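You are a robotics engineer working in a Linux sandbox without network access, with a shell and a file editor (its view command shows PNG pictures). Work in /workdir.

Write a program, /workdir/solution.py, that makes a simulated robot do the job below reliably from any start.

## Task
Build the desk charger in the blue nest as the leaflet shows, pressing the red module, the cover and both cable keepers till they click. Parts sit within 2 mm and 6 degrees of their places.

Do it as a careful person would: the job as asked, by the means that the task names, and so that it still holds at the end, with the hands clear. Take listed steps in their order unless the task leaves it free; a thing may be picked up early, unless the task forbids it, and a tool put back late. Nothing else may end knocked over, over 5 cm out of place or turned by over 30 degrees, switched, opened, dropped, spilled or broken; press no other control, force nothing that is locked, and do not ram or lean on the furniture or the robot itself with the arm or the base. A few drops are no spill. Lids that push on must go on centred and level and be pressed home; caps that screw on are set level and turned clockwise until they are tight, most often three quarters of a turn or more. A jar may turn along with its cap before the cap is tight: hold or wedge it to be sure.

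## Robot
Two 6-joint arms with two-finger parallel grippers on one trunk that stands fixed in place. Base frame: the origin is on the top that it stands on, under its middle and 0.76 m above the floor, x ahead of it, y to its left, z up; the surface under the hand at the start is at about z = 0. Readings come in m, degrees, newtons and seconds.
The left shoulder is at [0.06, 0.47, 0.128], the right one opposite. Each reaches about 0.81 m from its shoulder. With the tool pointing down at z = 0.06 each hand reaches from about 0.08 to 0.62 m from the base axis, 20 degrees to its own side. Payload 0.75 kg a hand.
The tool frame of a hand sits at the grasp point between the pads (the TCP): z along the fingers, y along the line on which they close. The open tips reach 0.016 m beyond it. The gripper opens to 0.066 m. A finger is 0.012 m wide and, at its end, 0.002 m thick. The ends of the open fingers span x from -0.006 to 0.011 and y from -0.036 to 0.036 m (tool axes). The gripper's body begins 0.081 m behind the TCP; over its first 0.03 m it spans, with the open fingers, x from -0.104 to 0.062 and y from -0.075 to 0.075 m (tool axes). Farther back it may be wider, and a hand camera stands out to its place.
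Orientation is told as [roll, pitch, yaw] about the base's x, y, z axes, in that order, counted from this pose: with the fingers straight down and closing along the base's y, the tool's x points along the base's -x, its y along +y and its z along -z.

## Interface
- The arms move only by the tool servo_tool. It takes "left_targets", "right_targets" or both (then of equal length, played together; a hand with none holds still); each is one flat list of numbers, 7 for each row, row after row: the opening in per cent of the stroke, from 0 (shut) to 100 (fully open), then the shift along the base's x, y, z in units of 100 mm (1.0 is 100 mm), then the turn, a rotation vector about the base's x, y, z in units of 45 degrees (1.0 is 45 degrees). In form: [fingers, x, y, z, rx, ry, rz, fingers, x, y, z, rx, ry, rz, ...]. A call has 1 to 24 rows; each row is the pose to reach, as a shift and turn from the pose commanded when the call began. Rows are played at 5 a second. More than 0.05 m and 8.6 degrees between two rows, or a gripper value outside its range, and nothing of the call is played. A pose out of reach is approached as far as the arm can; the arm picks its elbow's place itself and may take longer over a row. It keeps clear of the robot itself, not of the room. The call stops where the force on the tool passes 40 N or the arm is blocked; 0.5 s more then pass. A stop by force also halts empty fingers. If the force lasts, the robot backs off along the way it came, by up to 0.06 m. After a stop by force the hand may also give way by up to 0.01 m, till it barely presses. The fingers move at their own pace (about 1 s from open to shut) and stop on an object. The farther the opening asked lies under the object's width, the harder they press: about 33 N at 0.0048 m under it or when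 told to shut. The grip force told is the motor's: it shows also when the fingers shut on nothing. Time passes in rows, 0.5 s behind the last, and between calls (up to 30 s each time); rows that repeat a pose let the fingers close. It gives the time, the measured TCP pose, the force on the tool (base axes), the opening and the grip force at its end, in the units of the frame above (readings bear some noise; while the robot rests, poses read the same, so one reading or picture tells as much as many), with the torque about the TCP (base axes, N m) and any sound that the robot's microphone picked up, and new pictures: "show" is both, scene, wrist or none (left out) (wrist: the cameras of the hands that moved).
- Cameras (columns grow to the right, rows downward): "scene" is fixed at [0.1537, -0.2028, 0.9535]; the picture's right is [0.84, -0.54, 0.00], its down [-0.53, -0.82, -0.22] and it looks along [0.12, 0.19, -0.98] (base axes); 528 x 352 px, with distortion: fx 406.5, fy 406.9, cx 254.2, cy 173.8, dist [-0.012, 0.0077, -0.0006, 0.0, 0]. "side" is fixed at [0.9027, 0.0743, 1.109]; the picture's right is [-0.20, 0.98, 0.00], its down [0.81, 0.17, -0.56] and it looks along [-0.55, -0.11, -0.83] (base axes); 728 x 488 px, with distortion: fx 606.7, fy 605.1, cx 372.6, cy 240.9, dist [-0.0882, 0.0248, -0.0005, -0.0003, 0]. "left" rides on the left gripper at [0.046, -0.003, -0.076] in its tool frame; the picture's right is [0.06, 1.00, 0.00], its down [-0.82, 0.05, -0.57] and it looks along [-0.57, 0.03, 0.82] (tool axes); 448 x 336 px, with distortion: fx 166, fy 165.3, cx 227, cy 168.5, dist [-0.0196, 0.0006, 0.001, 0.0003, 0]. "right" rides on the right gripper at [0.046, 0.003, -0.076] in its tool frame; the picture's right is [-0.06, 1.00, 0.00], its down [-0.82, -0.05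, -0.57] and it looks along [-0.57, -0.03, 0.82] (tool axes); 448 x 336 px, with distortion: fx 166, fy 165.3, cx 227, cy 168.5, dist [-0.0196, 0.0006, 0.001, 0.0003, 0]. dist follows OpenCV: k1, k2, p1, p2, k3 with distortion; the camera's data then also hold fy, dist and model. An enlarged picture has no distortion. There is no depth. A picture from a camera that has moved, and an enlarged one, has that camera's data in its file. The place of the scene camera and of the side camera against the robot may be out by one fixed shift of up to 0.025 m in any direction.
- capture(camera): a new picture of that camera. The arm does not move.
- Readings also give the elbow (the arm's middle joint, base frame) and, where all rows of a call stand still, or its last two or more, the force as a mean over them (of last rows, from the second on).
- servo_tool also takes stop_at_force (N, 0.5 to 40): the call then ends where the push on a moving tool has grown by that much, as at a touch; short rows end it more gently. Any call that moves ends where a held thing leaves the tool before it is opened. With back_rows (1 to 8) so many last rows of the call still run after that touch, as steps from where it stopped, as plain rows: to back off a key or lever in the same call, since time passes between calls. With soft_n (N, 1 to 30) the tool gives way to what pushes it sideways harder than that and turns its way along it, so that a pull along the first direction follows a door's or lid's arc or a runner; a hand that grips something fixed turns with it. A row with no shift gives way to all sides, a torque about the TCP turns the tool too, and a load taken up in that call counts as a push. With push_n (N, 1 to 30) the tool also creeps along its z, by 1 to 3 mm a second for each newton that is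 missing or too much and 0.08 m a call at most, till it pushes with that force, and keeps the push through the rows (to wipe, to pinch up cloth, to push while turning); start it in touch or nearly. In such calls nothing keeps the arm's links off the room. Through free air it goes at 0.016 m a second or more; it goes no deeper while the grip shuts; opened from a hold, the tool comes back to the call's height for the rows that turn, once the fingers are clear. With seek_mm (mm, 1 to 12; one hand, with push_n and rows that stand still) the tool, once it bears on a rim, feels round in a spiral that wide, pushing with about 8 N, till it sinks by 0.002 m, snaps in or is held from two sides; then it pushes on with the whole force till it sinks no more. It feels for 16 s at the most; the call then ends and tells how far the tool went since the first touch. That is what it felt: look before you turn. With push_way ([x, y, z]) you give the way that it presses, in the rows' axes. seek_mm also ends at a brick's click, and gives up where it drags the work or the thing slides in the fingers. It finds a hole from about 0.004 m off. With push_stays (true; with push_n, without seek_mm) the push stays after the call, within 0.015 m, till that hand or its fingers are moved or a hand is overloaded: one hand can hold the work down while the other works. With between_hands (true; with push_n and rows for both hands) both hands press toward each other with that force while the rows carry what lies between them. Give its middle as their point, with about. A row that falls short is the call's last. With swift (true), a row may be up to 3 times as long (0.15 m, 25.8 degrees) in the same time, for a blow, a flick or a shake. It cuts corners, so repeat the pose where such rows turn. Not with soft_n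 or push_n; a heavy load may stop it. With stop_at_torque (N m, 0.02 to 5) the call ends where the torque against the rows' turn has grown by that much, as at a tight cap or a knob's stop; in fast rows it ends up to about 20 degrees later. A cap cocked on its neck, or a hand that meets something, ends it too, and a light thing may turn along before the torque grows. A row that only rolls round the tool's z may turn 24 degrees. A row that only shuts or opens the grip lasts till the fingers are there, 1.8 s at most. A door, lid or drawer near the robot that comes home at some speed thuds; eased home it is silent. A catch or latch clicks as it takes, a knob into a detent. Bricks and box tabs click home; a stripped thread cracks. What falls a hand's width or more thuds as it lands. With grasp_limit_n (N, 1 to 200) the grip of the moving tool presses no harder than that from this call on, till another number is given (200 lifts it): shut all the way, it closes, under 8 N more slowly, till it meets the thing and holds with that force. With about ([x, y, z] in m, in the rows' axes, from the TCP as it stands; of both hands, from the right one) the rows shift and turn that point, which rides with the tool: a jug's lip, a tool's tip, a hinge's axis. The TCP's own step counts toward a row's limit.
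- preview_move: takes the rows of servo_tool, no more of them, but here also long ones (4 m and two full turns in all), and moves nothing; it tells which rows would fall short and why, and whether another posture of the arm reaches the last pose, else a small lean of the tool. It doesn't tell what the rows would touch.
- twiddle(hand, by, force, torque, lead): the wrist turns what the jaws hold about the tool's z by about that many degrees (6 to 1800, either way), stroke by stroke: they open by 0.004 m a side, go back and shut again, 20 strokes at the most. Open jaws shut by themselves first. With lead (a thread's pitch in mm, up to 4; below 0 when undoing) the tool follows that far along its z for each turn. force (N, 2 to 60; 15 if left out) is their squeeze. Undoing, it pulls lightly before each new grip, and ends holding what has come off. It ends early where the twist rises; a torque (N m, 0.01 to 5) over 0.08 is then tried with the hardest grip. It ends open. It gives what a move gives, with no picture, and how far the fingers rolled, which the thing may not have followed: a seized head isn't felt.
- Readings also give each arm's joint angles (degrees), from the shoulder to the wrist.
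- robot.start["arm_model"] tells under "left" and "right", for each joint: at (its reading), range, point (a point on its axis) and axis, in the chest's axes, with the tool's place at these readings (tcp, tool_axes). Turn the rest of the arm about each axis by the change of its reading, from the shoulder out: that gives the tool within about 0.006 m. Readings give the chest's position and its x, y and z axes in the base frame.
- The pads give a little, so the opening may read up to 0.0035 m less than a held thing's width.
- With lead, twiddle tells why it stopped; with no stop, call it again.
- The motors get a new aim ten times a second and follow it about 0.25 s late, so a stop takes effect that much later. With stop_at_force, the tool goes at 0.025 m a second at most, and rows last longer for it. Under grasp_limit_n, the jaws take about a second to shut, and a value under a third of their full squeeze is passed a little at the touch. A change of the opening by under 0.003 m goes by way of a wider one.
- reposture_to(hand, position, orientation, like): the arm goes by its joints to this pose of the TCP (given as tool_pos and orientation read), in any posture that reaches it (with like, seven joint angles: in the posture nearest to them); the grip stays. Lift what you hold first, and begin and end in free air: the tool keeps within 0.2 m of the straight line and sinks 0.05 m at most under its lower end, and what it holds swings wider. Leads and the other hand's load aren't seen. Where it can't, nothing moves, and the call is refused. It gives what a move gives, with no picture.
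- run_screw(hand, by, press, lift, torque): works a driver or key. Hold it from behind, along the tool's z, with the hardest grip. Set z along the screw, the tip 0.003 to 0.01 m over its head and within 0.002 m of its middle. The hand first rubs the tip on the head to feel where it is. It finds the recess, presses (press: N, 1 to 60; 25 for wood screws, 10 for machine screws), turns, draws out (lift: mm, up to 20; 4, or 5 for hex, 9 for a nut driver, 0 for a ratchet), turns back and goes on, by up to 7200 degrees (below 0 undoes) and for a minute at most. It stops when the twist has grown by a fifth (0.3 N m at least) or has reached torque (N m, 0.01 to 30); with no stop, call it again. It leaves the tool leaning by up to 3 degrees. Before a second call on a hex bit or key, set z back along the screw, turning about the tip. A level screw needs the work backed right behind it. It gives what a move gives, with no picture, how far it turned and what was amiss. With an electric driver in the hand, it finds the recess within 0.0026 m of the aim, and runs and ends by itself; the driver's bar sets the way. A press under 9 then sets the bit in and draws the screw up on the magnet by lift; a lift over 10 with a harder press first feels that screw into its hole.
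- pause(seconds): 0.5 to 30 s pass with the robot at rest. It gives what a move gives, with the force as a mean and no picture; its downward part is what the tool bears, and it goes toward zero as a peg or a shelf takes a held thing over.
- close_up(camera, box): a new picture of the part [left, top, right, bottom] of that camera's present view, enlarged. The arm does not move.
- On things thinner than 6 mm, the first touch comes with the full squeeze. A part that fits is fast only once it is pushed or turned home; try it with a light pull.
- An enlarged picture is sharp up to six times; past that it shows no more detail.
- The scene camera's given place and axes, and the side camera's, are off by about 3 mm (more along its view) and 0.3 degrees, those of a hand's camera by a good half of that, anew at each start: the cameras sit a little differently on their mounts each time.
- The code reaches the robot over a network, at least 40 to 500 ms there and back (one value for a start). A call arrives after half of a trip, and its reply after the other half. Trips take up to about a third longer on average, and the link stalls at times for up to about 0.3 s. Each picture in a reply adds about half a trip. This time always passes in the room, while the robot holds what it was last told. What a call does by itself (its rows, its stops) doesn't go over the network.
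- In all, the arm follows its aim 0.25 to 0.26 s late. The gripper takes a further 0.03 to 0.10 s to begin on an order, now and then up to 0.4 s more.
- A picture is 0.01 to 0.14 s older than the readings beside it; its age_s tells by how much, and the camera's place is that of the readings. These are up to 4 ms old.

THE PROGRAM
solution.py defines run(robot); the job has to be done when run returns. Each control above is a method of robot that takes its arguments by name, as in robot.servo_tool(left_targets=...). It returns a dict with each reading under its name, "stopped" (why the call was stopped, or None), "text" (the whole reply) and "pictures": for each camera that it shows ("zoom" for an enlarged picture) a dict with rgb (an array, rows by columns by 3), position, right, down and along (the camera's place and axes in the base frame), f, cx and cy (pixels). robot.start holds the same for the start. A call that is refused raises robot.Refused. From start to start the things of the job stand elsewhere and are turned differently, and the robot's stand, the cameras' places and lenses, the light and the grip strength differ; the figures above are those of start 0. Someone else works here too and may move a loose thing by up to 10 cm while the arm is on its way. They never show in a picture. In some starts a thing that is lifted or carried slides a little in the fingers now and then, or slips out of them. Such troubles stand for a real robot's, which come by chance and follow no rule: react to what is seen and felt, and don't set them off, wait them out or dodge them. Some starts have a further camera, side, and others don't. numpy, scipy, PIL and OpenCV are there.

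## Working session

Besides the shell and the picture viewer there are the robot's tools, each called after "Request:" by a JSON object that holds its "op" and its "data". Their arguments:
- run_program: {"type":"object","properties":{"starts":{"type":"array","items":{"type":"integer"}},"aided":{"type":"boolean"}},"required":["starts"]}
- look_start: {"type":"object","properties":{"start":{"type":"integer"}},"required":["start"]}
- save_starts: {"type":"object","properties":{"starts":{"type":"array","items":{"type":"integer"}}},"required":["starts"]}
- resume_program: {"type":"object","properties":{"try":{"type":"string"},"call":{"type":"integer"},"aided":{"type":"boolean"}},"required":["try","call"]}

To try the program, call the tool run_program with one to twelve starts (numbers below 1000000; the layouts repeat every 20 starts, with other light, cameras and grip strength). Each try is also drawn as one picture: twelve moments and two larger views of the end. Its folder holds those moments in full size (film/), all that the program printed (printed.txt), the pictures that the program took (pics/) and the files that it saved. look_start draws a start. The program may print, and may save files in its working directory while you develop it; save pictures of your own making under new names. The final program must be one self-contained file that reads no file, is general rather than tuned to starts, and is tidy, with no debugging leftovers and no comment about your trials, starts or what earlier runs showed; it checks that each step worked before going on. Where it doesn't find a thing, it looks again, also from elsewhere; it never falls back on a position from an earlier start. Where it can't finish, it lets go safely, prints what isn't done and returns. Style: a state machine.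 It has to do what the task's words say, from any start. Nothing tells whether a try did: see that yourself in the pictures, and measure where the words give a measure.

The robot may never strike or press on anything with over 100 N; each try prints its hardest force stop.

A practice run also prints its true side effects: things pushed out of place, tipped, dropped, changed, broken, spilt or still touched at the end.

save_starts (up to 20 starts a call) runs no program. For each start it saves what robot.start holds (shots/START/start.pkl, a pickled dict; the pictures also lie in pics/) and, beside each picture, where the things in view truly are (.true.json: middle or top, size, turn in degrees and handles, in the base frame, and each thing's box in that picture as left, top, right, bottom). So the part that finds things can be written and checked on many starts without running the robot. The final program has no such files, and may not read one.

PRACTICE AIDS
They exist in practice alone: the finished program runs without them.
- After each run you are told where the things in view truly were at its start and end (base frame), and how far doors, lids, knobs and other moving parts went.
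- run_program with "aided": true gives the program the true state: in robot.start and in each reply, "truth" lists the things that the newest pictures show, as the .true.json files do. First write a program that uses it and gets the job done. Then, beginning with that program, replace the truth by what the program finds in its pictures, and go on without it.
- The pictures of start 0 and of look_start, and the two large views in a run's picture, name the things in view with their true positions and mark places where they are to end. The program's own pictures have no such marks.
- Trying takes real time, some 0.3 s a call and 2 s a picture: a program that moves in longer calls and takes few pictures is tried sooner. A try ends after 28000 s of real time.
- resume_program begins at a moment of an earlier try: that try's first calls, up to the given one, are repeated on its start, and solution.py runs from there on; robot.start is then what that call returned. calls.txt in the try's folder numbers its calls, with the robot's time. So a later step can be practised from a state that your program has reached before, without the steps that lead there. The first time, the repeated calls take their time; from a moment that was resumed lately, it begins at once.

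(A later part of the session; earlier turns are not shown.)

```bash
cd /workdir; for f in src/*.py; do awk -v f=$(basename $f) 'length>120{print f":"NR": "$0}' $f; done | cut -c1-175
```

```text
b_model.py:31:     centres = [(u1 - radius, v1 - radius), (u0 + radius, v1 - radius), (u0 + radius, v0 + radius), (u1 - radius, v0 + radius)]
b_model.py:90:                     rows += [(*(solid.points[a] * (1 - t) + solid.points[b] * t), *(solid.points[b] - solid.points[a]) / length,
c_parts.py:12:             loft([(pocket, NEST_FLOOR), (pocket, 21)], None), loft([(pocket, 17.6), (outline(58.2, 31.2, 4.9), 21)], None)]
c_parts.py:23:         solids += [box((53.1, 56), (4.55 * s, 21.55 * s), (6.3, 20), None), box(34.85, (15.85 * s, 22.25 * s), (3.2, 6.3), 'white')]
c_parts.py:44:     return [lathe(0, 0, [(6, 3.9), (6, 26)], 'mint', 24, fillet=0.4), lathe(0, 0, [(0.65, 0), (1.85, 2.7), (1.85, 3.9)], 'mint pin', 12),
c_parts.py:49:     fins = [box((1.35 * s, 5 * s), (y - 0.73, y + 0.73), (4, 26), 'metal') for s in SIDES for y in np.linspace(-14.27, 14.27, 7)]
c_parts.py:50:     return [box(1.35, 15, (4, 26), 'metal')] + fins + [lathe(0, 10 * s, [(0.2, 0), (1, 2.3), (1, 4)], 'metal pin', 10) for s in SIDES]
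c_parts.py:54:     return [box(2.95, 13, (18.1, 22), 'red', fillet=0.4), box(0.8, 13, (4.5, 18.1), 'red'), box(0.8, 9.1, (0, 4.5), 'gold')] + [
c_parts.py:65:     solids = [box(56, 29, (2.6, 18), 'white', 4.9, fillet=0.6), box(53.6, 26.6, (0, 16), None, 2.7), box(40, 25.8, (0, 16), 'white'),
c_parts.py:77:     return [loft([(outline((-2.2, 7.9), (0.1 * s, 1.7 * s)), 16), (outline((-21.3, 17.9), (5.4 * s, 24.7 * s)), -36)], 'black')]
c_parts.py:93:     def __init__(self, solids, spacing, cell, rests=(Z,), stands=(Z,), turns=1, faces=None, anchors=(), waist=None, contrast=1.0):
c_parts.py:97:         self.flips = [] if waist is None else [shift(0, 0, 2 * waist) @ turn(axis, 180) for axis in (X, Y)[:1 + (turns == 1)]]
c_parts.py:125:               {0: (-5, 5, [(-15, 15, 4, 26)]), 1: (-15, 15, [(-5, 5, 4, 26)]), 2: (4, 26, [(-5, 5, -8, 8)])}, [(0, 0, 15)], 15)
c_parts.py:127:               {1: (-13, 13, [(-3, 3, 18, 22), (-1, 1, 4.5, 18)]), 2: (0, 22, [(-0.8, 0.8, -9, 9)], 4)}, [(0, 0, 15), (0, 0, 18)])
d_fit.py:31:         (u0, v0), (u1, v1) = np.clip(pixel - half, 0, self.shape - 16).astype(int), np.clip(pixel + half, 16, self.shape).astype(int)
d_fit.py:32:         part = View(dict(rgb=self.picture['rgb'][v0:v1, u0:u1], f=self.f, cx=self.centre[0] - u0, cy=self.centre[1] - v0), self.camera)
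d_fit.py:129:             suit[mine] = np.maximum(suit[mine], self.view.sample(self.view.suits(self.model.colours[k]), lines[mine])[..., 0])
d_fit.py:199:         draws = np.vstack([best, best[dice.integers(len(best), size=900)] + scatter * dice.standard_normal((900, 6), np.float32)])
e_find.py:8:     'black': (0, 180, 0.0, 0.3, 0.0, 0.36), 'grey': (0, 180, 0.0, 0.2, 0.14, 0.68), 'metal': (0, 180, 0.0, 0.24, 0.12, 1.0),
e_find.py:10:     'blue': (219, 12, 0.3, 1.0, 0.15, 1.0), 'navy': (223, 12, 0.28, 1.0, 0.15, 0.85), 'red': (0, 10, 0.35, 1.0, 0.15, 1.0),
e_find.py:11:     'orange': (24, 8, 0.5, 1.0, 0.2, 1.0), 'gold': (42, 14, 0.25, 1.0, 0.3, 1.0), 'yellow': (53, 10, 0.38, 1.0, 0.2, 1.0),
e_find.py:13:     'brass': (88, 51, 0.25, 1.0, 0.1, 1.0), 'gleam': (45, 40, 0.03, 0.3, 0.7, 1.0), 'glare': (0, 180, 0.0, 0.27, 0.8, 1.0),
e_find.py:46:             bonus += (match / weight[mine].sum() - 0.5) * min(1.0, weight[mine].sum() / 4) * (4 if 'pad' in colour else 1)
e_find.py:66:             self.score = (self.support - 0.3) * np.sqrt(contour.length / (5 * model.size)) + 0.5 * (self.colour - 1) + 0.1 * bonus
e_find.py:115:         hold, doubt = np.diag(np.add([0.02, 0.02, 0.05, 0.02, 0.02, 0.01], firmness)), np.diag(np.square([1, 1, 1.3, 1.2, 1.2, 3]))
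e_find.py:125:         ranked = sorted((matcher.best(model, T, reach * scale) for T in level[::len(floors)]), key=lambda found: -found[0])
e_find.py:156:     ups = [rot(Z * heading) @ (np.sqrt(1 - z * z), 0, z) for heading, z in zip(headings, heights) if heading < max(360 / len(kind.twins), 45)]
e_find.py:160:         ranked = sorted((matcher.best(model, pose(R, spot - R @ model.middle), size / 5) for R in ways), key=lambda match: -match[0])
e_find.py:186:         return sum(seen.score for seen in rival) + trust * (angle(twin_near(kind, rival[-1].T, expected) @ inv(expected)) < 35)
e_find.py:198:     mask = cv2.fillConvexPoly(np.zeros(view.shape[::-1], np.uint8), cv2.convexHull(view.project(points)[0].astype(np.int32)), 1)
e_find.py:225:         return cv2.GaussianBlur(cv2.resize(image.astype(np.float32), tuple(shape), interpolation=cv2.INTER_AREA), (0, 0), widths * width)
f_arm.py:63:         bend = np.arccos(np.clip((x * x + y * y + z * z - self.UPPER ** 2 - self.FORE ** 2) / (2 * self.UPPER * self.FORE), -1, 1))
f_arm.py:64:         lean = np.arctan2(np.hypot(x, y), z) - np.arctan2(self.FORE * np.sin(bend), self.UPPER + self.FORE * np.cos(bend))
f_arm.py:67:         wrist = np.arctan2(M[..., 1, 2], M[..., 0, 2]), np.arccos(np.clip(M[..., 2, 2], -1, 1)), np.arctan2(M[..., 2, 1], -M[..., 2, 0])
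f_arm.py:122:         self.joints, self.width, self.posture = self.inverse(self.reading), float(value('grip_width')) * 1000, value('joint angles')
f_arm.py:127:         return self.droop + np.multiply.outer(shoulder, (0, -1.3, 0, 0, 0, 0)) + np.multiply.outer(elbow, (0, 0, -0.6, 0, 0, 0))
f_arm.py:133:             rows = [np.r_[100 * self.opening / self.STROKE, gap(T, self.command) / (100, 100, 100, 45, 45, 45)] for T in chunk]
f_arm.py:163:                 if all(np.linalg.norm(A[:3, 3] - B[:3, 3]) < 42 and angle(A @ inv(B)) < 8 for A, B in zip(poses, poses[1:])):
g_belief.py:65:         fade = np.outer(*(np.minimum(np.arange(n), np.arange(n)[::-1]) for n in tile['rgb'].shape[:2])).astype(np.float32)
g_belief.py:100:         """The covariance of the thing's pose against the other's, in the base's axes, if it may have moved by the slack."""
g_belief.py:171:         blur = scale * np.sqrt(np.trace(across @ doubt @ across.T) / 2 + np.trace(doubt[3:, 3:]) * (0.004 * model.size) ** 2)
g_belief.py:178:             found += [fit(model, anneal(model, prior[0], view, doubt, seed), [view], fine, prior) for seed in range(1 + 2 * (blur > 6))]
g_belief.py:179:         return max(found, key=lambda result: result[1] - 0.004 * gap(result[0], prior[0]) @ (6 * prior[1]) @ gap(result[0], prior[0]))
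g_belief.py:184:         return float(np.sqrt(abs(miss @ np.linalg.solve(np.eye(6) + info @ self.doubt(thing, other, slack), info @ miss))))
g_belief.py:192:     floor[:3, :3] = (0.1 ** 2 + (0.0005 * np.linalg.norm(ray)) ** 2) * np.eye(3) + np.outer(ray, ray) * (0.25 / model.size) ** 2
h_plan.py:29:     points += rim((-104, -30), (-25, 25), -91, 16) + rim((-116, 40), (-25, 25), -112, 24) + rim((-116, 40), (-35, 35), -148, 24)
h_plan.py:74:             heights = np.where(self.clutter > 0, np.maximum(self.heights, self.clutter), self.heights) if wary else self.heights
h_plan.py:75:             self.grown[margin, wary] = cv2.dilate(heights, cv2.getStructuringElement(cv2.MORPH_ELLIPSE, (2 * margin + 1,) * 2))
h_plan.py:99:         return np.minimum.reduce([np.hypot(x, y) - 58, self.far + 54 + 0.48 * z - x, np.maximum(y - self.side + 415, 340 - x)])
h_plan.py:113:         cost = np.where((known > 4) & (self.fence(body).min(1) > 0), np.clip(1 - wary / 15, 0, 1) + 6 * (wary < 2), np.inf)
h_plan.py:118:             tight, wary, roomy = self.clearance(fingers, 1), self.clearance(fingers, 1, True), self.clearance(fingers, 3, True)
h_plan.py:119:             extra = 0.3 * np.clip(1 - tight / 3, 0, 1) + 0.4 * (roomy < 0) + np.clip(-wary, 0, 3) * 3 + 60 * self.intrusion(fingers)
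h_plan.py:120:             cost[fit_so_far] += np.where((tight > 0.2) & (self.fence(fingers).min(1) > -5), extra / len(openings), np.inf)
h_plan.py:131:     """Joint readings that lead to the goal's, well over all that is in the way; load holds points on what is carried."""
h_plan.py:133:     points = np.vstack([finger_points(opening)[::3], body_points(opening), np.reshape(load, (-1, 3))]).astype(np.float32)
h_plan.py:142:         spare = min((world[..., 2] - room.height(world, 10, True)).min() - 16, fence.min() - min(fence[0] - 2, fence[-1] - 2, 10))
h_plan.py:165:                 for anchor, along, across in itertools.product(np.unique(anchors, axis=0), np.arange(-6, 6.1, 1.5), (-3, 0, 3)):
h_plan.py:171:                         costs.append(0.05 * (abs(across) + 6 - along + max(np.linalg.norm(anchor - anchors[0]) - 3, 0)) + sum(risk))
h_plan.py:192:             cost = np.where(lean < 62, (lean / 45) ** 2 * (0.5 + 3 * seated) + seated * (np.maximum(slant - 35, 0) / 35) ** 2, np.inf)
h_plan.py:277:     cost = arm.strain(tools) + ((slant - (26 if distance < 200 else 10)) / 20) ** 2 + np.abs(arm.aim(tools) - arm.joints)[:, 3:].max(1) / 250
j_bench.py:33:         self.overheads = [Camera(name, pictures[name], camera_pose(pictures[name])) for name in ('scene', 'side') if name in pictures]
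j_bench.py:130:         view.blockers = [(f.kind.model, f.pose) for f in arm.fingers()] if arm and thing.kind not in FINGERS.values() else []
j_bench.py:255:             view.blockers = others + [(part.kind.model, T @ inv(nest.pose) @ part.pose) for part in self.fitted.values()]
j_bench.py:286:         unsure = [other for other in self.parts if self.over_nest(other) and (other.kind is GUIDE or other in self.loose())]
j_bench.py:298:             rivals = weighed(views, kind, fresh[:3] + [rival[-1].T for _, rival in rivals] + fresh[3:], part.pose, trust)
j_bench.py:320:             rivals += recognise(view.crop(place, kind.model.size + 170), kind, place, 55, None, (0, 0, 0, 99, 99, 0))[:1]
k_job.py:196:             room = Room(bench.tray, [*built.values()] + [part for part in bench.loose() if part.kind not in gone], bench.clutter)
k_job.py:246:         belief.assume(part, Thing(None, np.eye(4), part.holder), part.holder.pose @ square, (ANY, 0.25, ANY, 1.5, ANY, 1.0))
k_job.py:258:         """How high over its seat the part is brought; a large one goes higher, to be clear of what lies beside the nest."""
k_job.py:263:         self.bench.go(self.tool_for(raised(self.seat(), self.hover()) if self.plan.final else raised(self.plan.goal, 26)))
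k_job.py:290:         view = self.bench.picture((self.part.middle + apply(seat, model.middle)) / 2, max(0.9 * model.size, 45) + margin)
k_job.py:371:             way = [self.tool_for(middle @ shift(*sweep * np.sin(phase) * direction) @ turn(Z, 3 * np.sin(3 * phase))) for phase in phases]
k_job.py:409:             views.append(bench.view_of(part.middle, 125 + 0.4 * part.kind.model.size, max(part.kind.model.size, 50) + 35, views))
k_job.py:428:         bench.belief.assume(self.part, self.base(step), self.seat(), (0.5, 0.5, 0.3, 0.5, 0.5, 10 if step.kind is GUIDE else 1))
```

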